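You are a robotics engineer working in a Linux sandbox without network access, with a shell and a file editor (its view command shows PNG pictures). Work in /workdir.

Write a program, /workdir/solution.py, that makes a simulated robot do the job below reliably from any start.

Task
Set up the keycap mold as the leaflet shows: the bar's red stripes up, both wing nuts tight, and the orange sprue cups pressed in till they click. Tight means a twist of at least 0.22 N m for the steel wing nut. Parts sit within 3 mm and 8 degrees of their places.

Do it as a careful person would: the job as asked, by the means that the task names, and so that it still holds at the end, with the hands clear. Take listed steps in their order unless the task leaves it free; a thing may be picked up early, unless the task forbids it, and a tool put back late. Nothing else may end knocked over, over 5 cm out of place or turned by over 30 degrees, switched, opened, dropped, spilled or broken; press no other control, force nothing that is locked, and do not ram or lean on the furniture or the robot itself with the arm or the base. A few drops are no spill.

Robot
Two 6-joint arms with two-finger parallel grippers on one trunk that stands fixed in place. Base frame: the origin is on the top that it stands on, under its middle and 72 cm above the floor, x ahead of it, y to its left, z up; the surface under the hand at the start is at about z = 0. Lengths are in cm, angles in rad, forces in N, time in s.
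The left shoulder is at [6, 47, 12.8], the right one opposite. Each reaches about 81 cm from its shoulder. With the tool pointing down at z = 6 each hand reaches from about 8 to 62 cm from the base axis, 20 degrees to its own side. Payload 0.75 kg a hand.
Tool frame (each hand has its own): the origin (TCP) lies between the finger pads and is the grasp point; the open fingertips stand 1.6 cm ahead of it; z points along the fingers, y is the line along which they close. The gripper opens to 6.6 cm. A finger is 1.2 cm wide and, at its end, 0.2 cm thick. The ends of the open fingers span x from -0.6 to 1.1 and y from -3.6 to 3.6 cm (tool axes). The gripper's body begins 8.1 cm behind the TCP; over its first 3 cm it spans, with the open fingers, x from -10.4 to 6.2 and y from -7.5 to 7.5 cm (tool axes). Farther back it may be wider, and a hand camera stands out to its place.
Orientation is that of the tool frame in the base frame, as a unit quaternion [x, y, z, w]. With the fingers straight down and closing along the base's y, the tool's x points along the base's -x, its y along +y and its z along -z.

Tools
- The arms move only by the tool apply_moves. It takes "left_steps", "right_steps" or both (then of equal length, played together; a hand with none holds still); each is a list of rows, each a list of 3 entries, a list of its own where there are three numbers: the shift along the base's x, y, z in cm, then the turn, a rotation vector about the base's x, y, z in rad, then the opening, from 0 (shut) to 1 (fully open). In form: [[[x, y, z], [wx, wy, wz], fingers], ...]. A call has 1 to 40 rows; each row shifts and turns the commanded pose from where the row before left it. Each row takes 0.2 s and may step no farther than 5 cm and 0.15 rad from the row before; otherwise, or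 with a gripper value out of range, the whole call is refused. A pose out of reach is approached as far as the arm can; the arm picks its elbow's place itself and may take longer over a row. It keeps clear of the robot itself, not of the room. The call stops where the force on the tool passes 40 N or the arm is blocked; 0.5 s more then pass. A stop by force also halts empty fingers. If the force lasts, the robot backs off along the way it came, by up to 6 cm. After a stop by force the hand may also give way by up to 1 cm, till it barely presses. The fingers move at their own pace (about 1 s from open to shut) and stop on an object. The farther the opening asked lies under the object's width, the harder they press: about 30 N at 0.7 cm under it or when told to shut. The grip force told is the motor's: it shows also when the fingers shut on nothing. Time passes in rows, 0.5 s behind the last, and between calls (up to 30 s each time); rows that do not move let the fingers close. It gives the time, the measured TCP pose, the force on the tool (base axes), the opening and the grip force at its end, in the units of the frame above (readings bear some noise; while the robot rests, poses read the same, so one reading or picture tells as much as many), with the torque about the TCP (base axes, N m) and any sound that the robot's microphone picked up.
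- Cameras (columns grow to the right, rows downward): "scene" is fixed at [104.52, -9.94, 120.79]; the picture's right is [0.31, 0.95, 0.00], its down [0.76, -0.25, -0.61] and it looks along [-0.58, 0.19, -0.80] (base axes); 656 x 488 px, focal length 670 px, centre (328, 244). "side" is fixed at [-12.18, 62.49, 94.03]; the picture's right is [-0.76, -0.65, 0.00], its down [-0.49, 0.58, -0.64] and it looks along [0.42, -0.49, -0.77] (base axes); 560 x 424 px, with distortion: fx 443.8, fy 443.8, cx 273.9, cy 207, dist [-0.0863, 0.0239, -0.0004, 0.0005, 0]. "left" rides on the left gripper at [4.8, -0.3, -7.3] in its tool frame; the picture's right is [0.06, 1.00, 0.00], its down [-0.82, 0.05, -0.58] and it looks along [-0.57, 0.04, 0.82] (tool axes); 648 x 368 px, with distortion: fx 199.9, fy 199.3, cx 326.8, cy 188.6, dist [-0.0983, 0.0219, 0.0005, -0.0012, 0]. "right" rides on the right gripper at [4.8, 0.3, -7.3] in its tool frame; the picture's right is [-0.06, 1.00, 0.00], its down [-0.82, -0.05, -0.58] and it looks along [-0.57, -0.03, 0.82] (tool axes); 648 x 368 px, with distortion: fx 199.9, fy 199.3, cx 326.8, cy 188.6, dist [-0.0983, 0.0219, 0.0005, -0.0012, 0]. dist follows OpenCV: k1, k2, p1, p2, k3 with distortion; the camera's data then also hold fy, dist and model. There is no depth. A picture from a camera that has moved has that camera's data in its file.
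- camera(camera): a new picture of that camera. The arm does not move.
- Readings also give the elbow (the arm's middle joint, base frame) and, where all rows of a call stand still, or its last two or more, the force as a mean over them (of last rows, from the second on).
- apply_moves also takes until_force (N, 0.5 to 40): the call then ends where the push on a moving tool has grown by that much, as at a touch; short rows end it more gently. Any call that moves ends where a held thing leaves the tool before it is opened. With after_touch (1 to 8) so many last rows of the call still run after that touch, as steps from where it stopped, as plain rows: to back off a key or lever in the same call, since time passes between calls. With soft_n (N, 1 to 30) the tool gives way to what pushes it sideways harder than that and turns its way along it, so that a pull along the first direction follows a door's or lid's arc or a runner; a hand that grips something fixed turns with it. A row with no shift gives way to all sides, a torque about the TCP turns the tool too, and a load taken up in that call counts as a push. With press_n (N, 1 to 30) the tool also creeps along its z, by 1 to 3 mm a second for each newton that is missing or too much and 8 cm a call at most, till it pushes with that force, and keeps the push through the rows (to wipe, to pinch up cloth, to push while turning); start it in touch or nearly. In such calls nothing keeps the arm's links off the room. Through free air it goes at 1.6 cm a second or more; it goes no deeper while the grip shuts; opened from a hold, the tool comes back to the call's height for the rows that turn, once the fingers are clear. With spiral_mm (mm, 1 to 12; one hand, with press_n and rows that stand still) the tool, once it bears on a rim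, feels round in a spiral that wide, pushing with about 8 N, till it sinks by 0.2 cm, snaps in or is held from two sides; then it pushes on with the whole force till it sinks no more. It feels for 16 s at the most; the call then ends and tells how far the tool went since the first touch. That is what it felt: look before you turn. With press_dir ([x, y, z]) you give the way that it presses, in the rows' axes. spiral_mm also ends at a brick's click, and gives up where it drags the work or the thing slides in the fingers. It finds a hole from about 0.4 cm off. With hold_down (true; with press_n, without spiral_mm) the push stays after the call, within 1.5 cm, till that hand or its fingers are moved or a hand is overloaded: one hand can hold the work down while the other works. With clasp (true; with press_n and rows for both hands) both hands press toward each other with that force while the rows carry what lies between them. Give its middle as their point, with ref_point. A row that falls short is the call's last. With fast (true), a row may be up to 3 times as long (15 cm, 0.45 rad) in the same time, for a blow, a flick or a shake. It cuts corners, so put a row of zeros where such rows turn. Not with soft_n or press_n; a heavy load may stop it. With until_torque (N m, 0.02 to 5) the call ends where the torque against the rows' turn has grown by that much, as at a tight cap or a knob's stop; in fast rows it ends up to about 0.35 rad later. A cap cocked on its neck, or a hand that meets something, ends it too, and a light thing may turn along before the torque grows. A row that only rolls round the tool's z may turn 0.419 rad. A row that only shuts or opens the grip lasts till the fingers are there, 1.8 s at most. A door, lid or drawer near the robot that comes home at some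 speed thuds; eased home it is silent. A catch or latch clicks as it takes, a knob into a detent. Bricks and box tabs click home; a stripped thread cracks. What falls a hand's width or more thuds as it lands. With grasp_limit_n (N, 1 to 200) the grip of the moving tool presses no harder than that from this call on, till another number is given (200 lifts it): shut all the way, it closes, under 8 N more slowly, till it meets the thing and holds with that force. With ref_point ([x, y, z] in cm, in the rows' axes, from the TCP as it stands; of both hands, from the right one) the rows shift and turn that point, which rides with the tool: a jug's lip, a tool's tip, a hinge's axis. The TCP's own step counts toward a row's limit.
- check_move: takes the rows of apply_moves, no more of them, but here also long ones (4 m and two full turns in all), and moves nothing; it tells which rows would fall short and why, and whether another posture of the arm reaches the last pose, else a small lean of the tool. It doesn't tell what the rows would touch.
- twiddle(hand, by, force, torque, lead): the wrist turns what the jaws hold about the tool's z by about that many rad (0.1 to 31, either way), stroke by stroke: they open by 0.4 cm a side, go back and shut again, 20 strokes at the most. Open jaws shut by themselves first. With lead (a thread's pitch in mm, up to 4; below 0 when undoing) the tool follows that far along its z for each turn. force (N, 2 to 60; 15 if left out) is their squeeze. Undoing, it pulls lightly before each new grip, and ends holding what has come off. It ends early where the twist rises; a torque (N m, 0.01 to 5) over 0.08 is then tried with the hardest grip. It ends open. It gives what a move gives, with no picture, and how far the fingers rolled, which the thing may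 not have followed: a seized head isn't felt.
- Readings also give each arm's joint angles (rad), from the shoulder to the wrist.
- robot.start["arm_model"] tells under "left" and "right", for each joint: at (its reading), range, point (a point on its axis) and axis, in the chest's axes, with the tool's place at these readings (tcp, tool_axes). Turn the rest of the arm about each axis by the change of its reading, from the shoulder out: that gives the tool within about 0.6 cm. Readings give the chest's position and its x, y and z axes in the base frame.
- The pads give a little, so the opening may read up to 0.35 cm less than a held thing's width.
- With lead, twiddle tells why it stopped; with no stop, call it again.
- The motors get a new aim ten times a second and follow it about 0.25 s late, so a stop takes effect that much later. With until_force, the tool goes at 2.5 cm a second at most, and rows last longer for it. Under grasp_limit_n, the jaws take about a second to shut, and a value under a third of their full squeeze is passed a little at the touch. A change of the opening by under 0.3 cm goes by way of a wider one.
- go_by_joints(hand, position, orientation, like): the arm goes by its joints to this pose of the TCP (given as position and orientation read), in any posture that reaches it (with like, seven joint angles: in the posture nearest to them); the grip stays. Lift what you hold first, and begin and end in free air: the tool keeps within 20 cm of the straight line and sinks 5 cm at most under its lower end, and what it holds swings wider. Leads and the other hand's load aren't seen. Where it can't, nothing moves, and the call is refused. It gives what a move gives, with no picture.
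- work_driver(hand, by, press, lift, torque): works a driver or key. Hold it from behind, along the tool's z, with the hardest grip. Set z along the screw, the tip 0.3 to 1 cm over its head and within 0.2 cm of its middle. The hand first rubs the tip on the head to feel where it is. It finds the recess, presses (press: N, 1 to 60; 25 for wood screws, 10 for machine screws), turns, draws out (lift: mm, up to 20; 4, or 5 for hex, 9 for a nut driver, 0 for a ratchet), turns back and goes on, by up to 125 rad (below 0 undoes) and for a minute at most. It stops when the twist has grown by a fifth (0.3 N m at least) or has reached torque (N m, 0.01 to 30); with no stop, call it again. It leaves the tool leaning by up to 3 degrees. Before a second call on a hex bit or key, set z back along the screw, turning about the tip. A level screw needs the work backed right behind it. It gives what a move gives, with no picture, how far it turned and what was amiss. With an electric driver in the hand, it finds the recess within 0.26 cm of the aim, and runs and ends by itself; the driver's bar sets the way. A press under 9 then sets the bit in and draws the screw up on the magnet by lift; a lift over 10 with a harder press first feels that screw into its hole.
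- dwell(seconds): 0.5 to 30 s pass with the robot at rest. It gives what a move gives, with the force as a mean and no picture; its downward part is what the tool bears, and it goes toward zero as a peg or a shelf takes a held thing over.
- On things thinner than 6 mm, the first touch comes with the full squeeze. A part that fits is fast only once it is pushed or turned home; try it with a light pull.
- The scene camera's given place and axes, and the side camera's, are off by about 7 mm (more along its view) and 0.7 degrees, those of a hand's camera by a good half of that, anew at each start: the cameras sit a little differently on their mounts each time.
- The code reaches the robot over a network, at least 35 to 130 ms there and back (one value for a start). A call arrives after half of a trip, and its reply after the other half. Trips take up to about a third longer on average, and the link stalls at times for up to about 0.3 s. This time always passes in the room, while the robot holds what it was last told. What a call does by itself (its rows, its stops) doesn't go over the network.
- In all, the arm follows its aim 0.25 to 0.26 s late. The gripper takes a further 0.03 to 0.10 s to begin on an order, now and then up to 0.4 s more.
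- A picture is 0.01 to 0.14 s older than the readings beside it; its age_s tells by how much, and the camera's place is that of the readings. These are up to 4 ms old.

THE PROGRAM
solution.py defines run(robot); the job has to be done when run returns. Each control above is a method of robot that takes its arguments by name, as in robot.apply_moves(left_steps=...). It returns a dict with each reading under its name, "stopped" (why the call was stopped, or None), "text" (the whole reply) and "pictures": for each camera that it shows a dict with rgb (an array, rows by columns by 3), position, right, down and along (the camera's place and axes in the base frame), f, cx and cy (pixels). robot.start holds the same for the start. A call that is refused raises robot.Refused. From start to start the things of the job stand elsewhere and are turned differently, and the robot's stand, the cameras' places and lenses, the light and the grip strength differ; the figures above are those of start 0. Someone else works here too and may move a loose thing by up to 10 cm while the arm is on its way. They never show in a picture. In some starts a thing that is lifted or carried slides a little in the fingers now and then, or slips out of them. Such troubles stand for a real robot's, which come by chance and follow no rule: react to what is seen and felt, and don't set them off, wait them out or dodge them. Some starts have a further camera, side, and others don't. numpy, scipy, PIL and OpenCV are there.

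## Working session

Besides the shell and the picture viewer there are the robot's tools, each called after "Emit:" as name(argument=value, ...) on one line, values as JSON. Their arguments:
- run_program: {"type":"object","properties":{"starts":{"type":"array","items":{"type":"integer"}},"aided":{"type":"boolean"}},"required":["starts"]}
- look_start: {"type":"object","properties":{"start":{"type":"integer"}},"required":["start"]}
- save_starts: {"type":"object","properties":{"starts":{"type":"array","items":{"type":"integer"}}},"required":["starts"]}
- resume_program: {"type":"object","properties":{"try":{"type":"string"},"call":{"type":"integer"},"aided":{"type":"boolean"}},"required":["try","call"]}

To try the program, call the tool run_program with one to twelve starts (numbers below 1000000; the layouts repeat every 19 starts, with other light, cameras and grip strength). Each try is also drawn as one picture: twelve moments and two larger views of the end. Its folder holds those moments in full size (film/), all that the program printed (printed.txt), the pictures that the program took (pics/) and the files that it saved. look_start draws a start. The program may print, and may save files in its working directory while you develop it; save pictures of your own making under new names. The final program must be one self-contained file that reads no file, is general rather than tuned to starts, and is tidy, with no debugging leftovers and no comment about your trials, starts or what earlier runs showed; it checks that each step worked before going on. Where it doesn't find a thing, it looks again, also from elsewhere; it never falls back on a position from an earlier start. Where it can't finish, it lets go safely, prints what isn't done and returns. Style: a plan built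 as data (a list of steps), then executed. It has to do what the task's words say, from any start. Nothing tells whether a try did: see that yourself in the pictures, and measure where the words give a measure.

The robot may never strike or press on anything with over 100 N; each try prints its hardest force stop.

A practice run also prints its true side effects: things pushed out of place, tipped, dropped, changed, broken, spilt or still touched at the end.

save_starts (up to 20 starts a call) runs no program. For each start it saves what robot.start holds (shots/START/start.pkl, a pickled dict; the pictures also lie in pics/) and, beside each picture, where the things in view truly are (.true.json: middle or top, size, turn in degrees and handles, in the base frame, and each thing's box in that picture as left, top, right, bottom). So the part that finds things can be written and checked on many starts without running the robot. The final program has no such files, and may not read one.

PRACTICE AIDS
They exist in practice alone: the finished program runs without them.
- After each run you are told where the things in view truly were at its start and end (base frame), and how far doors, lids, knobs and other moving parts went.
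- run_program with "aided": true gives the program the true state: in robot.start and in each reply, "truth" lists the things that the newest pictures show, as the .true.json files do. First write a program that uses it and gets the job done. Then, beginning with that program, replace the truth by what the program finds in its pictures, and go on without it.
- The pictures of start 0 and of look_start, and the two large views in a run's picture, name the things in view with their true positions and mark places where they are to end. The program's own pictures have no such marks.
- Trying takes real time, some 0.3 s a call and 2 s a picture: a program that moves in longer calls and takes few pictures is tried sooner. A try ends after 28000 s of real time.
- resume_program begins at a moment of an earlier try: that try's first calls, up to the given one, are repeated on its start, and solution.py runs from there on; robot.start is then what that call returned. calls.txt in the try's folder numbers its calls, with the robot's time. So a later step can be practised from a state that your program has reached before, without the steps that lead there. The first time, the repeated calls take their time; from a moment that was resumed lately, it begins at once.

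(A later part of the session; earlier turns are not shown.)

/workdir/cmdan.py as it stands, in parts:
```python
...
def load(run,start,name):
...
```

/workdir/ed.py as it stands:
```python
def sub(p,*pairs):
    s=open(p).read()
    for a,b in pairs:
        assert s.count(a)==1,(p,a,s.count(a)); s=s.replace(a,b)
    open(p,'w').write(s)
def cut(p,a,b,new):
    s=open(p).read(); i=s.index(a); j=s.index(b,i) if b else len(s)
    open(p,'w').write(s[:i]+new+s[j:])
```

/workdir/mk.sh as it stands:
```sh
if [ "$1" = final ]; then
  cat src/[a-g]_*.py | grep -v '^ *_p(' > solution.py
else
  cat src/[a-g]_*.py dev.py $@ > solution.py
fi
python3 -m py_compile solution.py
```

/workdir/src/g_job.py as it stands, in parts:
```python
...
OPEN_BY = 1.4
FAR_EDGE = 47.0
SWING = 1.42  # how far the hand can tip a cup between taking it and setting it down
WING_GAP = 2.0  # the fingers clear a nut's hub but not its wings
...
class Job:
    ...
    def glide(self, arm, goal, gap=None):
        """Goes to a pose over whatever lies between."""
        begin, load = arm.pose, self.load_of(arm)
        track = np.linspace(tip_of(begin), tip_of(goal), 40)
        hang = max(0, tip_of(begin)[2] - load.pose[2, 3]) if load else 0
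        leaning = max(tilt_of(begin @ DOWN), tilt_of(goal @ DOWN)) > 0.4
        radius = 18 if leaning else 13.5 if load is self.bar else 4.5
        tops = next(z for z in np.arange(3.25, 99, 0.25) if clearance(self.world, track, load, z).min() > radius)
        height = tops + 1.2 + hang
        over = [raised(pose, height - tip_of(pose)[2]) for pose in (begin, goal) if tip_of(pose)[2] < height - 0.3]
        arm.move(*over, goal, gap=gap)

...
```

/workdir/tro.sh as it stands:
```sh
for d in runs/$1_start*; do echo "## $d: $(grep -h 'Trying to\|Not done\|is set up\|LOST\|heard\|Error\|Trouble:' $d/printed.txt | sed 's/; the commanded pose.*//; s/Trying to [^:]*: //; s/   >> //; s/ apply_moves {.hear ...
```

Emit:
run_program(starts=[78,84,86,77])

```text
start 78: the program ran to its end; ended at 800 s after 674 calls; force stops 0; side effects: none; picture: runs/048_start78/film.png
truly, at the start (base frame, cm): pink mold block middle [22.2, 20.5, 2.0], turned -86.0 degrees; small mold core middle [29.7, -25.5, 1.7], turned -93.0 degrees; teal mold block middle [26.2, 29.0, 2.0], turned -89.0 degrees; large mold core middle [21.7, -18.5, 1.7], turned -89.0 degrees; yellow mold block middle [30.2, 22.5, 2.0], turned -87.0 degrees; medium mold core middle [29.2, -17.5, 1.7], turned -91.0 degrees; mold clamp bar middle [18.7, 1.5, 2.3], turned -90.0 degrees; steel wing nut middle [38.2, 24.5, 1.9], turned -90.0 degrees; steel wing nut middle [38.2, 31.5, 1.9], turned -90.0 degrees; sprue cup middle [38.2, -22.5, 2.0], turned -90.0 degrees; sprue cup middle [38.2, -27.8, 2.0], turned -90.0 degrees; sprue cup middle [38.2, -33.1, 2.0], turned -90.0 degrees; mold clamp base middle [27.2, 1.5, 4.3], turned -90.0 degrees; keycap mold board middle [30.7, 1.5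, 1.0], turned -90.0 degrees; yellow tray middle [27.2, -50.5, 1.5], turned -90.0 degrees
truly, at the end (base frame, cm): pink mold block middle [27.3, 7.5, 3.2], turned -90.0 degrees; small mold core middle [27.2, 7.4, 4.5], turned -90.0 degrees; teal mold block middle [27.2, 1.6, 3.2], turned -90.0 degrees; large mold core middle [27.1, 1.5, 4.5], turned -90.0 degrees; yellow mold block middle [27.2, -4.4, 3.2], turned -90.0 degrees; medium mold core middle [27.3, -4.4, 4.5], turned -90.0 degrees; mold clamp bar middle [27.2, 1.5, 5.7], turned -90.0 degrees; steel wing nut middle [27.1, -9.7, 7.0], turned -168.0 degrees; steel wing nut middle [27.3, 12.7, 7.0], turned 115.0 degrees; sprue cup middle [27.2, 7.5, 6.5], turned -15.0 degrees; sprue cup middle [27.2, 1.5, 6.5], turned -100.0 degrees; sprue cup middle [27.1, -4.5, 6.5], turned -105.0 degrees; yellow tray middle [27.2, -50.5, 1.5], turned -90.0 degrees; keycap mold leaflet middle [58.7, 43.4, 13.3], turned -89.0 degrees; mold clamp base middle [27.2, 1.5, 4.3], turned -90.0 degrees; keycap mold board middle [30.7, 1.5, 1.0], turned -90.0 degrees
                                                                                                                                                                                                                                                                                                                                                                                                                                                                                                                                                                                                                                                                                                                                                                                                                                                                                                                                                                                                                                                                                                                                                                                                                                                                                                                       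                                                                                                                                                                                                                                                                                                                                                                                                                                                                                                                                                                                                                                                                                                                                                                                                                                                                                                                                                                                                                                                                                                                                                                                                                                                                   real 1690

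start 84: the program ran to its end; ended at 770 s after 655 calls; force stops 0; side effects: none; picture: runs/048_start84/film.png
truly, at the start (base frame, cm): pink mold block middle [22.2, 20.5, 2.0], turned -86.0 degrees; small mold core middle [29.7, -25.5, 1.7], turned -93.0 degrees; teal mold block middle [26.2, 29.0, 2.0], turned -89.0 degrees; large mold core middle [21.7, -18.5, 1.7], turned -89.0 degrees; yellow mold block middle [30.2, 22.5, 2.0], turned -87.0 degrees; medium mold core middle [29.2, -17.5, 1.7], turned -91.0 degrees; mold clamp bar middle [18.7, 1.5, 2.3], turned -90.0 degrees; steel wing nut middle [38.2, 24.5, 1.9], turned -90.0 degrees; steel wing nut middle [38.2, 31.5, 1.9], turned -90.0 degrees; sprue cup middle [38.2, -22.5, 2.0], turned -90.0 degrees; sprue cup middle [38.2, -27.8, 2.0], turned -90.0 degrees; sprue cup middle [38.2, -33.1, 2.0], turned -90.0 degrees; mold clamp base middle [27.2, 1.5, 4.3], turned -90.0 degrees; keycap mold board middle [30.7, 1.5, 1.0], turned -90.0 degrees; yellow tray middle [27.2, -50.5, 1.5], turned -90.0 degrees
truly, at the end (base frame, cm): pink mold block middle [27.2, 7.3, 3.2], turned -91.0 degrees; small mold core middle [27.2, 7.3, 4.5], turned -91.0 degrees; teal mold block middle [27.1, 1.3, 3.2], turned -91.0 degrees; large mold core middle [27.1, 1.3, 4.5], turned -91.0 degrees; yellow mold block middle [27.0, -4.7, 3.2], turned -91.0 degrees; medium mold core middle [27.0, -4.7, 4.5], turned -91.0 degrees; mold clamp bar middle [27.1, 1.3, 5.7], turned -91.0 degrees; steel wing nut middle [26.9, -9.8, 7.0], turned -162.0 degrees; steel wing nut middle [27.3, 12.5, 7.0], turned 115.0 degrees; sprue cup middle [27.2, 7.3, 6.5], turned -48.0 degrees; sprue cup middle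 [27.0, -4.7, 6.5], turned -78.0 degrees; sprue cup middle [27.1, 1.3, 6.5], turned -115.0 degrees; yellow tray middle [27.2, -50.5, 1.5], turned -90.0 degrees; keycap mold leaflet middle [58.6, 45.9, 13.3], turned -89.0 degrees; mold clamp base middle [27.1, 1.3, 4.3], turned -91.0 degrees; keycap mold board middle [30.7, 1.5, 1.0], turned -90.0 degrees
                                                                                                                                                                                                                                                                                                                                                                                                                                                                                                                                                                                                                                                                                                                                                                                                                                                                                                                                                                                                                                                                                                                                                                                                                                                                                                                                                                                                                                                                                                                                                                                                                                                                                                                                                                                                                                                                                                                                                                                                                                                                                                                           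                                                                                                                                                                                                                                                                                                                                                                                                                                                               real 1624

start 86: the program ran to its end; ended at 354 s after 263 calls; force stops 0; side effects: none; picture: runs/048_start86/film.png
truly, at the start (base frame, cm): pink mold block middle [22.2, 20.5, 2.0], turned -86.0 degrees; small mold core middle [29.7, -25.5, 1.7], turned -93.0 degrees; teal mold block middle [26.2, 29.0, 2.0], turned -89.0 degrees; large mold core middle [21.7, -18.5, 1.7], turned -89.0 degrees; yellow mold block middle [30.2, 22.5, 2.0], turned -87.0 degrees; medium mold core middle [29.2, -17.5, 1.7], turned -91.0 degrees; mold clamp bar middle [18.7, 1.5, 2.3], turned -90.0 degrees; steel wing nut middle [38.2, 24.5, 1.9], turned -90.0 degrees; steel wing nut middle [38.2, 31.5, 1.9], turned -90.0 degrees; sprue cup middle [38.2, -22.5, 2.0], turned -90.0 degrees; sprue cup middle [38.2, -27.8, 2.0], turned -90.0 degrees; sprue cup middle [38.2, -33.1, 2.0], turned -90.0 degrees; mold clamp base middle [27.2, 1.5, 4.3], turned -90.0 degrees; keycap mold board middle [30.7, 1.5, 1.0], turned -90.0 degrees; yellow tray middle [27.2, -50.5, 1.5], turned -90.0 degrees; orange sock middle [47.6, -62.6, 0.4], its own corners (two of the hem, then the upper outer ends) [[40.8, -75.5, 0.5], [53.8, -64.8, 0.5], [50.3, -47.6, 0.6], [44.8, -49.1, 0.7]], the middle of its top edge [46.5, -65.2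, 0.1], 100% lying open
truly, at the end (base frame, cm): pink mold block middle [27.2, 7.4, 3.2], turned -90.0 degrees; small mold core middle [27.2, 7.4, 4.5], turned -90.0 degrees; teal mold block middle [27.2, 1.5, 3.2], turned -90.0 degrees; large mold core middle [27.2, 1.5, 4.5], turned -90.0 degrees; yellow mold block middle [27.2, -4.5, 3.2], turned -90.0 degrees; medium mold core middle [22.8, -6.3, 2.5], turned -89.0 degrees; mold clamp bar middle [18.7, 1.5, 2.3], turned -90.0 degrees; steel wing nut middle [38.2, 24.5, 1.9], turned -90.0 degrees; steel wing nut middle [38.2, 31.5, 1.9], turned -90.0 degrees; sprue cup middle [38.2, -22.5, 2.0], turned -90.0 degrees; sprue cup middle [38.2, -27.8, 2.0], turned -90.0 degrees; sprue cup middle [38.2, -33.1, 2.0], turned -90.0 degrees; yellow tray middle [27.2, -50.5, 1.5], turned -90.0 degrees; keycap mold leaflet middle [58.2, 43.5, 13.3], turned -90.0 degrees; mold clamp base middle [27.2, 1.5, 4.3], turned -90.0 degrees; keycap mold board middle [30.7, 1.5, 1.0], turned -90.0 degrees
                                                                                                                                                                                                                                                                                                                                                                                                                                                                                                                                                                                                                                                                                                                                                                                                                                                                                                                                                                                                                                                                                                                                                                                                                                                                                                                                                                                       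                                                                                                                                                                                                                                                                                                                                                                                                                                                                                                                                                                                                                                                                                                                                                                                                                                                                                                                                                                                                                                                                                                                                                                                                    real 590

start 77: the program ran to its end; ended at 772 s after 663 calls; force stops 0; side effects: none; picture: runs/048_start77/film.png
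truly, at the start (base frame, cm): pink mold block middle [22.2, 20.5, 2.0], turned -86.0 degrees; small mold core middle [29.7, -25.5, 1.7], turned -93.0 degrees; teal mold block middle [26.2, 29.0, 2.0], turned -89.0 degrees; large mold core middle [21.7, -18.5, 1.7], turned -89.0 degrees; yellow mold block middle [30.2, 22.5, 2.0], turned -87.0 degrees; medium mold core middle [29.2, -17.5, 1.7], turned -91.0 degrees; mold clamp bar middle [18.7, 1.5, 2.3], turned -90.0 degrees; steel wing nut middle [38.2, 24.5, 1.9], turned -90.0 degrees; steel wing nut middle [38.2, 31.5, 1.9], turned -90.0 degrees; sprue cup middle [38.2, -22.5, 2.0], turned -90.0 degrees; sprue cup middle [38.2, -27.8, 2.0], turned -90.0 degrees; sprue cup middle [38.2, -33.1, 2.0], turned -90.0 degrees; mold clamp base middle [27.2, 1.5, 4.3], turned -90.0 degrees; keycap mold board middle [30.7, 1.5, 1.0], turned -90.0 degrees; yellow tray middle [27.2, -50.5, 1.5], turned -90.0 degrees
truly, at the end (base frame, cm): pink mold block middle [27.2, 7.5, 3.2], turned -90.0 degrees; small mold core middle [27.2, 7.4, 4.5], turned -90.0 degrees; teal mold block middle [27.2, 1.6, 3.2], turned -90.0 degrees; large mold core middle [27.2, 1.5, 4.5], turned -90.0 degrees; yellow mold block middle [27.1, -4.5, 3.2], turned -90.0 degrees; medium mold core middle [27.1, -4.5, 4.5], turned -90.0 degrees; mold clamp bar middle [27.2, 1.4, 5.7], turned -90.0 degrees; steel wing nut middle [27.2, 12.7, 7.0], turned 121.0 degrees; steel wing nut middle [27.1, -9.7, 7.0], turned -163.0 degrees; sprue cup middle [27.2, 1.4, 6.5], turned -103.0 degrees; sprue cup middle [27.2, -4.6, 6.5], turned -73.0 degrees; sprue cup middle [27.2, 7.4, 6.5], turned -12.0 degrees; yellow tray middle [27.2, -50.5, 1.5],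 turned -90.0 degrees; keycap mold leaflet middle [58.3, 49.4, 13.3], turned -91.0 degrees; mold clamp base middle [27.2, 1.5, 4.3], turned -90.0 degrees; keycap mold board middle [30.7, 1.5, 1.0], turned -90.0 degrees
                                                                                                                                                                                                                                                                                                                                                                                                                                                                                                                                                                                                                                                                                                                                                                                                                                                                                                                                                                                                                                                                                                                                                                                                                                                                                                                                                                                                                                                                                                                                                                                                                                                                                                                                                                                                                                                                                                                                                                                                                                                                                                                                                                                                                                                                     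                                                                                                                                                                                                                                                                                                                     real 1626
```

```bash
cd /workdir && sh mk.sh final; sh tro.sh 048; sed -n '/STEP put in the core for the yellow/,$p' runs/048_start86/printed.txt | cut -c1-190 | head -60
```

```text
## runs/048_start77: the yellow block is not where it was|613 'snap'}|630 'snap'}|658 'snap'}|The mold is set up.|
## runs/048_start78: the core for the yellow block is not where it was|617 'snap'}|643 'snap'}|669 'snap'}|The mold is set up.|
## runs/048_start84: 611 'snap'}|630 'snap'}|649 'snap'}|The mold is set up.|
## runs/048_start86: stopped in row 9 (right hand): the held thing left the tool|LOST core for the yellow block from [ 28.925 -17.716   0.884] hand [26.496 -4.959  9.804] call 110|4 not found: core for the yellow block|Not done: put in the core for the yellow block; put in the clamp bar; put in the wing nut 1; put in the wing nut 2; run down the wing nut 1; run down the wing nut 2; tigh|
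== STEP put in the core for the yellow block call 104
   pick core for the yellow block right 0.0
   [106 t126] look r base:99 bar:100 yebl:95 coyebl:100 cotebl:97 spcu3:96
   [108 t128] look r base:100 bar:100 yebl:95 coyebl:100 cotebl:100 spcu3:98
   miss [-0.07 -0.05 -0.11] [ 0.2 -0.2 -0.1]
   >> 110 apply_moves {'stopped': 'stopped in row 9 (right hand): the held thing left the tool; the commanded pose is now the measured one'}
Trying to put in the core for the yellow block: stopped in row 9 (right hand): the held thing left the tool; the commanded pose is now the measured one
   LOST core for the yellow block from [ 28.925 -17.716   0.884] hand [26.496 -4.959  9.804] call 110
   [116 t141] look l base:94 bar:100 copibl:100
   [118 t143] look r base:80 bar:100
   [120 t145] look l base:90 winu1:61 winu2:77
   [122 t147] look r base:100 spcu2:93 spcu3:92
   [124 t150] look l base:89 bar:100
   [126 t152] look r base:73 bar:100
   [128 t155] look l base:100
   [131 t161] look r base:100
   [134 t167] look l base:90 bar:100 copibl:100 cotebl:100
   [137 t173] look r base:69 bar:100 cotebl:100
   [140 t179] look l 
   [142 t181] look r 
   [144 t184] look l 
   [146 t186] look r 
   [148 t189] look l winu1:58/5
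   [150 t192] look r spcu3:71
Trying to put in the core for the yellow block: not found: core for the yellow block
   [154 t196] look l base:95 copibl:100
   [156 t198] look r base:94 bar:100
   [158 t201] look l winu1:74 winu2:70
   [160 t203] look r spcu1:92 spcu2:84 spcu3:81
   [162 t205] look l base:96 bar:100
   [164 t208] look r base:71 bar:100
   [166 t211] look l 
   [169 t217] look r 
   [171 t220] look l base:86 bar:100 copibl:100 cotebl:100
   [174 t225] look r base:69 bar:100 yebl:100 cotebl:78
   [177 t231] look l 
   [179 t233] look r 
   [181 t236] look l 
   [183 t238] look r 
   [185 t241] look l winu1:88 winu2:83
   [187 t244] look r spcu2:70 spcu3:58!
Trying to put in the core for the yellow block: not found: core for the yellow block
   [191 t248] look l base:94 bar:100
   [193 t251] look r base:77 bar:100
   [195 t254] look l base:91 winu2:90
   [197 t256] look r base:80
   [199 t258] look l base:88 bar:99
   [201 t261] look r base:59! bar:100
   [203 t264] look l base:98 copibl:98 cotebl:95
   [205 t267] look r base:96 yebl:95 cotebl:96
   [207 t269] look l base:88 bar:100 copibl:100
   [210 t275] look r base:64 bar:100
   [213 t280] look l 
   [215 t282] look r 
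   [217 t285] look l 
   [219 t287] look r 
   [221 t290] look l winu1:74 winu2:65
   [223 t293] look r spcu2:81 spcu3:94
Trying to put in the core for the yellow block: not found: core for the yellow block
   [227 t297] look l base:92 bar:100 copibl:100
```

```bash
cd /workdir && python3 - <<'E'
import cv2,numpy as np,pickle
ims=[cv2.resize(cv2.imread(f'runs/048_start86/ov_{n}.jpg'),None,fx=.62,fy=.62,interpolation=cv2.INTER_AREA) for n in (108,118,137,174)]
cv2.imwrite('chk048.png',np.vstack([np.hstack(ims[:2]),np.hstack(ims[2:])]))
L,_=pickle.load(open('runs/048_start86/dev.pkl','rb'))
for i in range(107,112):
    n,k,r=L[i]; print(i+1,n,r['t'],r['right_position'],r['right_grip_width'],r['right_grip_force'],r['right_contact_force'],r.get('heard'))
print(np.array([x[0] for x in L[109][1]['right_steps']]).round(1))
E
cat slips.py | head -30; grep -l "left the tool" runs/*/printed.txt | grep -v "038\|039\|04[0-4]"
```

```text
import pickle,glob,numpy as np,sys
for d in sorted(glob.glob('runs/*')):
    try: log=pickle.load(open(d+'/dev.pkl','rb'))[0]
    except Exception: continue
    for h in ('left','right'):
        prev=None
        for i,(n,k,r) in enumerate(log):
            if h+'_grip_width' not in r: continue
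            w=r[h+'_grip_width']
            if prev is not None:
                pw,pf,pp,pt,pc=prev; rows=k.get(h+'_steps'); c=rows[-1][2] if rows else pc
                if pf>8 and pw>1.5 and pw-w>0.5 and pc is not None and abs(c-pc)<1e-6:
                    print(d,i+1,n,h,'width',pw,'->',w,'force',pf,'from',pp,'to',r[h+'_position'],'rows',len(rows or []),'t',pt,r.get('t'),r.get('heard'),str(r.get('stopped'))[:90])
            else: c=None
            rows=k.get(h+'_steps')
            prev=(w,r[h+'_grip_force'],r[h+'_position'],r.get('t'),rows[-1][2] if rows else c)
runs/008_start3/printed.txt
runs/009_start1/printed.txt
runs/009_start5/printed.txt
runs/013_start14/printed.txt
runs/013_start18/printed.txt
runs/014_start11/printed.txt
runs/014_start17/printed.txt
runs/015_start33/printed.txt
runs/027_start36/printed.txt
runs/027_start40/printed.txt
runs/028_start36/printed.txt
runs/036_start47/printed.txt
runs/037_start64/printed.txt
runs/045_start68/printed.txt
runs/048_start86/printed.txtTraceback (most recent call last):
  File "<stdin>", line 6, in <module>
KeyError: 't'
```

View /workdir/chk048.png

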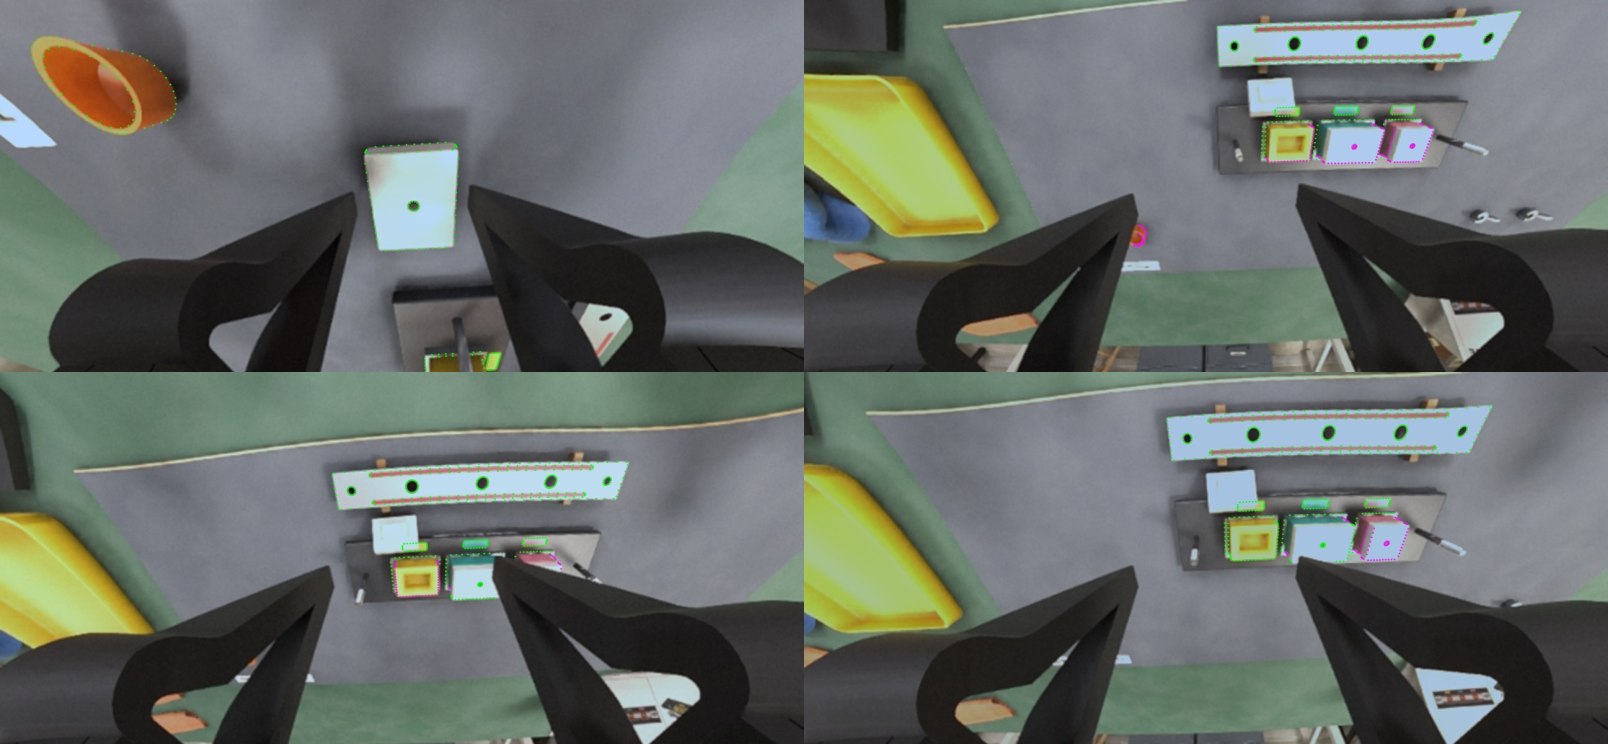

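```bash
cd /workdir && python3 - <<'E'
import numpy as np,pickle
L,_=pickle.load(open('runs/048_start86/dev.pkl','rb'))
for i in range(106,112):
    n,k,r=L[i]
    if 't' in r: print(i+1,n,r['t'],r['right_position'],r['right_grip_width'],r['right_grip_force'],r['right_contact_force'],r.get('heard'))
print((np.cumsum([x[0] for x in L[109][1]['right_steps']],0)+L[108][2]['right_position']).round(1).tolist())
E
ls runs/048_start86/film; python3 slips.py | grep -v "runs/038\|runs/039\|runs/04[0-4]" | cut -c1-260
```

```text
107 apply_moves 127.9 [29.18, -17.02, 3.35] 4.58 0.1 [-0.2, -0.1, 1.2] None
109 apply_moves 129.3 [29.14, -17.03, 3.3] 3.08 32.4 [0.3, 0.4, 0.4] None
110 apply_moves 131.7 [26.54, -4.57, 9.73] 1.98 0.2 [0.6, 0.0, -1.0] None
111 apply_moves 133.1 [26.62, -4.43, 10.01] 4.99 0.0 [1.1, 0.9, -1.2] None
112 apply_moves 134.7 [26.66, -4.43, 13.62] 4.99 0.0 [0.1, 1.1, -0.8] None
[[29.2, -16.9, 6.5], [29.1, -17.0, 9.2], [29.1, -17.0, 11.9], [28.4, -13.7, 11.2], [27.9, -10.4, 11.2], [27.3, -7.2, 11.2], [26.8, -4.0, 11.3], [26.7, -4.1, 9.2], [26.7, -4.1, 8.4], [26.7, -4.1, 7.9], [26.7, -4.1, 7.7]]
00_0s.png
01_26s.png
02_44s.png
03_66s.png
04_89s.png
05_113s.png
06_133s.png
07_167s.png
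08_201s.png
09_254s.png
10_302s.png
11_354s.png
runs/008_start3 121 apply_moves left width 2.99 -> 1.82 force 23.5 from [18.59, 1.27, 4.07] to [26.03, 1.38, 10.82] rows 9 t 159.7 161.9 None stopped in row 8 (left hand): the held thing left the tool; the commanded pose is now the 
runs/008_start4 203 apply_moves right width 3.48 -> 2.44 force 32.7 from [27.48, -9.93, 8.73] to [27.82, -10.32, 8.76] rows 8 t 245.0 245.9 None stopped in row 2 (right hand): the torque grew by the amount asked; the commanded pose is 
runs/008_start6 220 apply_moves right width 3.47 -> 2.42 force 33.6 from [26.93, -9.83, 9.0] to [27.21, -10.17, 9.01] rows 8 t 276.9 277.8 None stopped in row 2 (right hand): the torque grew by the amount asked; the commanded pose is 
runs/009_start1 372 apply_moves left width 3.28 -> 2.18 force 28.8 from [26.99, 11.98, 8.3] to [27.01, 12.2, 8.3] rows 1 t 460.9 462.1 None stopped in row 1 (left hand): the held thing left the tool; the commanded pose is now the 
runs/009_start10 379 apply_moves left width 3.32 -> 2.5 force 31.2 from [27.23, 13.11, 8.59] to [27.0, 12.73, 8.61] rows 1 t 494.9 495.9 None None
runs/009_start3 400 apply_moves left width 3.38 -> 2.65 force 23.2 from [27.07, 12.66, 8.67] to [26.91, 12.25, 8.68] rows 1 t 488.4 489.2 None None
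runs/009_start3 430 apply_moves left width 3.43 -> 2.71 force 23.9 from [27.02, 12.66, 8.66] to [26.94, 12.28, 8.66] rows 1 t 527.9 528.6 None None
runs/009_start3 412 apply_moves right width 3.4 -> 2.83 force 23.7 from [26.76, -9.08, 8.09] to [27.06, -8.93, 8.11] rows 1 t 505.3 506.1 None None
runs/009_start5 442 apply_moves left width 3.37 -> 2.48 force 32.4 from [26.87, 11.81, 8.36] to [26.63, 11.51, 8.38] rows 1 t 519.6 520.3 None None
runs/009_start6 390 apply_moves right width 3.24 -> 2.57 force 28.1 from [26.95, -9.55, 8.26] to [26.78, -9.66, 8.25] rows 1 t 490.0 491.3 None None
runs/036_start47 30 apply_moves left width 2.97 -> 1.76 force 31.2 from [18.17, 7.49, 3.79] to [30.07, 0.57, 10.15] rows 15 t 194.8 197.4 None stopped in row 10 (left hand): the held thing left the tool; the commanded pose is now the
runs/048_start86 110 apply_moves right width 3.08 -> 1.98 force 32.4 from [29.14, -17.03, 3.3] to [26.54, -4.57, 9.73] rows 11 t 129.3 131.7 None stopped in row 9 (right hand): the held thing left the tool; the commanded pose is now the
```

```bash
cd /workdir && python3 - <<'E'
import glob,re,numpy as np,pickle
rows=[]
for f in sorted(glob.glob('runs/0[1-4]*/printed.txt')):
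    if int(f[5:8])<13: continue
    name=None
    for l in open(f):
        if l.startswith('   pick'): name=l[8:].strip()
        if l.startswith('   held'):
            v=np.array([float(x) for x in re.findall(r'-?\d+\.?\d*',l)])
            if len(v)==6: rows.append((f[5:-12],name,v))
print(len(rows))
for kind in ('core','block','bar','nut','cup'):
    R=[r for r in rows if r[1] and kind in r[1] and (kind!='block' or 'core' not in r[1])]
    A=np.array([r[2] for r in R]); print(kind,len(A),'median',np.median(A,0),'min z',A[:,2].min(),'max|pitch|',abs(A[:,4]).max(),'max|x|',abs(A[:,0]).max())
    for r in sorted(R,key=lambda r:r[2][2])[:3]: print('     ',r)
L,_=pickle.load(open('runs/048_start86/dev.pkl','rb'))
open('solution.py','w').write('''ROWS=%r
def run(robot):
    r=robot.apply_moves(right_steps=ROWS[:5]); print(r['stopped'],r['right_position'],r['right_grip_width'],r['right_contact_force'])
    r=robot.camera(camera='right'); print([(t['name'],t['centre'],t['tilt']) for t in r['truth'] if 'medium' in t['name'] or 'base' in t['name']])
'''%L[109][1]['right_steps'])
E
```

```text
671
core 167 median [ 0.02  0.    0.02  0.   -0.01  0.  ] min z -0.24 max|pitch| 0.04 max|x| 0.28
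      ('014_start20', 'core for the teal block right 0.0', array([ 0.15, -0.01, -0.24, -0.01, -0.02,  0.01]))
      ('014_start11', 'core for the yellow block right 0.0', array([-0.02, -0.  , -0.17, -0.01, -0.03, -0.  ]))
      ('027_start38', 'core for the yellow block right 0.0', array([ 0.02,  0.  , -0.15, -0.  , -0.03,  0.  ]))
block 178 median [-0.05  0.    0.04  0.    0.01  0.  ] min z -0.22 max|pitch| 0.05 max|x| 0.27
      ('014_start11', 'teal block left 0.0', array([-0.02,  0.  , -0.22,  0.  ,  0.02, -0.  ]))
      ('027_start40', 'teal block left 0.0', array([ 0.01,  0.01, -0.16, -0.  , -0.  , -0.  ]))
      ('014_start24', 'teal block left 0.0', array([-0.05, -0.02, -0.13, -0.01,  0.01,  0.01]))
bar 55 median [0.   0.   0.05 0.   0.   0.  ] min z -0.1 max|pitch| 0.01 max|x| 0.2
      ('013_start18', 'clamp bar left 0.0', array([-0.14, -0.01, -0.1 , -0.01, -0.01, -0.01]))
      ('014_start24', 'clamp bar left 0.0', array([-0.03, -0.01, -0.09, -0.01, -0.  ,  0.  ]))
      ('030_start48', 'clamp bar left 0.0', array([ 0.01, -0.01, -0.08, -0.  , -0.  ,  0.01]))
nut 106 median [ 0.005 -0.01   0.05   0.     0.     0.   ] min z -0.14 max|pitch| 0.05 max|x| 0.2
      ('030_start42', 'wing nut 1 right 0.0', array([ 0.11, -0.  , -0.14, -0.01, -0.01,  0.  ]))
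      ('014_start11', 'wing nut 2 left 0.0', array([-0.03,  0.02, -0.11,  0.  ,  0.02,  0.  ]))
      ('014_start12', 'wing nut 2 left 0.0', array([ 0.04, -0.01, -0.09, -0.01,  0.02, -0.  ]))
cup 165 median [ 0.01  0.    0.01  0.   -0.01  0.  ] min z -0.35 max|pitch| 0.04 max|x| 0.23
      ('037_start59', 'sprue cup 2 right 0.0', array([ 0.11, -0.01, -0.35, -0.  ,  0.  ,  0.01]))
      ('037_start63', 'sprue cup 2 right 0.0', array([ 0.08,  0.01, -0.21, -0.  , -0.01, -0.01]))
      ('014_start9', 'sprue cup 1 right 0.0', array([-0.05, -0.02, -0.2 , -0.02, -0.  ,  0.  ]))
```

Emit:
resume_program(try="048_start86", call=109, aided=true)

```text
start 86: the program ran to its end; ended at 131 s after 2 calls; force stops 0; side effects: km core medium is still touched; picture: runs/049_start86/film.png
truly, at the start (base frame, cm): pink mold block middle [22.2, 20.5, 2.0], turned -86.0 degrees; small mold core middle [29.7, -25.5, 1.7], turned -93.0 degrees; teal mold block middle [26.2, 29.0, 2.0], turned -89.0 degrees; large mold core middle [21.7, -18.5, 1.7], turned -89.0 degrees; yellow mold block middle [30.2, 22.5, 2.0], turned -87.0 degrees; medium mold core middle [29.2, -17.5, 1.7], turned -91.0 degrees; mold clamp bar middle [18.7, 1.5, 2.3], turned -90.0 degrees; steel wing nut middle [38.2, 24.5, 1.9], turned -90.0 degrees; steel wing nut middle [38.2, 31.5, 1.9], turned -90.0 degrees; sprue cup middle [38.2, -22.5, 2.0], turned -90.0 degrees; sprue cup middle [38.2, -27.8, 2.0], turned -90.0 degrees; sprue cup middle [38.2, -33.1, 2.0], turned -90.0 degrees; mold clamp base middle [27.2, 1.5, 4.3], turned -90.0 degrees; keycap mold board middle [30.7, 1.5, 1.0], turned -90.0 degrees; yellow tray middle [27.2, -50.5, 1.5], turned -90.0 degrees;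 orange sock middle [47.6, -62.6, 0.4], its own corners (two of the hem, then the upper outer ends) [[40.8, -75.5, 0.5], [53.8, -64.8, 0.5], [50.3, -47.6, 0.6], [44.8, -49.1, 0.7]], the middle of its top edge [46.5, -65.2, 0.1], 100% lying open
truly, at the end (base frame, cm): pink mold block middle [27.2, 7.4, 3.2], turned -90.0 degrees; small mold core middle [27.2, 7.4, 4.5], turned -90.0 degrees; teal mold block middle [27.2, 1.5, 3.2], turned -90.0 degrees; large mold core middle [27.2, 1.5, 4.5], turned -90.0 degrees; yellow mold block middle [27.2, -4.5, 3.2], turned -90.0 degrees; medium mold core middle [28.1, -11.1, 9.2], turned -91.0 degrees; mold clamp bar middle [18.7, 1.5, 2.3], turned -90.0 degrees; steel wing nut middle [38.2, 24.5, 1.9], turned -90.0 degrees; steel wing nut middle [38.2, 31.5, 1.9], turned -90.0 degrees; sprue cup middle [38.2, -22.5, 2.0], turned -90.0 degrees; sprue cup middle [38.2, -27.8, 2.0], turned -90.0 degrees; sprue cup middle [38.2, -33.1, 2.0], turned -90.0 degrees; mold clamp base middle [27.2, 1.5, 4.3], turned -90.0 degrees; keycap mold board middle [30.7, 1.5, 1.0], turned -90.0 degrees; keycap mold leaflet middle [58.2, 43.5, 13.3], turned -90.0 degrees; purple t-shirt middle [33.1, 70.1, 2.4], its own corners (two of the hem, then the upper outer ends) [[26.3, 69.1, 0.1], [28.8, 69.3, 0.2], [36.4, 65.6, 0.1], [25.6, 81.0, 0.1]], the middle of its top edge [37.7, 75.1, 0.2], 20% lying open
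None [27.88, -10.63, 11.21] 3.08 [-1.4, -1.5, -1.1]
[('medium mold core', [28.1, -11.1, 9.2], 0), ('mold clamp base', [27.2, 1.5, 4.3], 0)]
```

```bash
cd /workdir && sed -i 's/ROWS\[:5\]/ROWS[:11]/' solution.py
```

```text
(no output)
```

Emit:
resume_program(try="048_start86", call=109, aided=true)

```text
start 86: the program ran to its end; ended at 132 s after 2 calls; force stops 0; side effects: km core medium is still touched; picture: runs/050_start86/film.png
truly, at the start (base frame, cm): pink mold block middle [22.2, 20.5, 2.0], turned -86.0 degrees; small mold core middle [29.7, -25.5, 1.7], turned -93.0 degrees; teal mold block middle [26.2, 29.0, 2.0], turned -89.0 degrees; large mold core middle [21.7, -18.5, 1.7], turned -89.0 degrees; yellow mold block middle [30.2, 22.5, 2.0], turned -87.0 degrees; medium mold core middle [29.2, -17.5, 1.7], turned -91.0 degrees; mold clamp bar middle [18.7, 1.5, 2.3], turned -90.0 degrees; steel wing nut middle [38.2, 24.5, 1.9], turned -90.0 degrees; steel wing nut middle [38.2, 31.5, 1.9], turned -90.0 degrees; sprue cup middle [38.2, -22.5, 2.0], turned -90.0 degrees; sprue cup middle [38.2, -27.8, 2.0], turned -90.0 degrees; sprue cup middle [38.2, -33.1, 2.0], turned -90.0 degrees; mold clamp base middle [27.2, 1.5, 4.3], turned -90.0 degrees; keycap mold board middle [30.7, 1.5, 1.0], turned -90.0 degrees; yellow tray middle [27.2, -50.5, 1.5], turned -90.0 degrees; orange sock middle [47.6, -62.6, 0.4], its own corners (two of the hem, then the upper outer ends) [[40.8, -75.5, 0.5], [53.8, -64.8, 0.5], [50.3, -47.6, 0.6], [44.8, -49.1, 0.7]], the middle of its top edge [46.5, -65.2, 0.1], 100% lying open
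truly, at the end (base frame, cm): pink mold block middle [27.2, 7.4, 3.2], turned -90.0 degrees; small mold core middle [27.2, 7.4, 4.5], turned -90.0 degrees; teal mold block middle [27.2, 1.5, 3.2], turned -90.0 degrees; large mold core middle [27.2, 1.5, 4.5], turned -90.0 degrees; yellow mold block middle [27.2, -4.5, 3.2], turned -90.0 degrees; medium mold core middle [27.0, -4.4, 6.5], turned -90.0 degrees; mold clamp bar middle [18.7, 1.5, 2.3], turned -90.0 degrees; steel wing nut middle [38.2, 24.5, 1.9], turned -90.0 degrees; steel wing nut middle [38.2, 31.5, 1.9], turned -90.0 degrees; sprue cup middle [38.2, -22.5, 2.0], turned -90.0 degrees; sprue cup middle [38.2, -27.8, 2.0], turned -90.0 degrees; sprue cup middle [38.2, -33.1, 2.0], turned -90.0 degrees; mold clamp base middle [27.2, 1.5, 4.3], turned -90.0 degrees; keycap mold board middle [30.7, 1.5, 1.0], turned -90.0 degrees; keycap mold leaflet middle [58.2, 43.5, 13.3], turned -90.0 degrees; purple t-shirt middle [33.1, 70.1, 2.4], its own corners (two of the hem, then the upper outer ends) [[26.3, 69.1, 0.1], [28.8, 69.3, 0.2], [36.4, 65.6, 0.1], [25.6, 81.0, 0.1]], the middle of its top edge [37.7, 75.1, 0.2], 20% lying open
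None [26.87, -3.97, 8.05] 3.08 [-0.3, 0.6, -0.1]
[('medium mold core', [27.0, -4.4, 6.5], 1), ('mold clamp base', [27.2, 1.5, 4.3], 0)]
```

```bash
cd /workdir && python3 - <<'E'
from ed import *
sub('src/g_job.py',("height = tops + 1.2 + hang","height = tops + HEADROOM + hang"),
 ("FAR_EDGE = 47.0\n","HEADROOM = 2.0  # between what is carried and what it passes over\nFAR_EDGE = 47.0\n"))
E
sh mk.sh final; awk 'length>120' solution.py; cat src/[a-g]_*.py > old/s051.py; cp old/s051.py old/cur.py; cp solution.py old/final051.py; grep -n "_p(\|_D\b\|_truth\|open(\|pickle\|ROWS" solution.py; tail -8 solution.py
```

```text
def run(robot):
    job = Job(robot)
    undone = job.work_through([("find the parts and set up the mold", job.get_bearings)])
    undone = undone or job.work_through(job.plan())
    undone += job.work_through([("bring the hands clear", job.stand_back)])
    print("Not done: " + "; ".join(step[0] for step in undone) if undone else "The mold is set up.")
```

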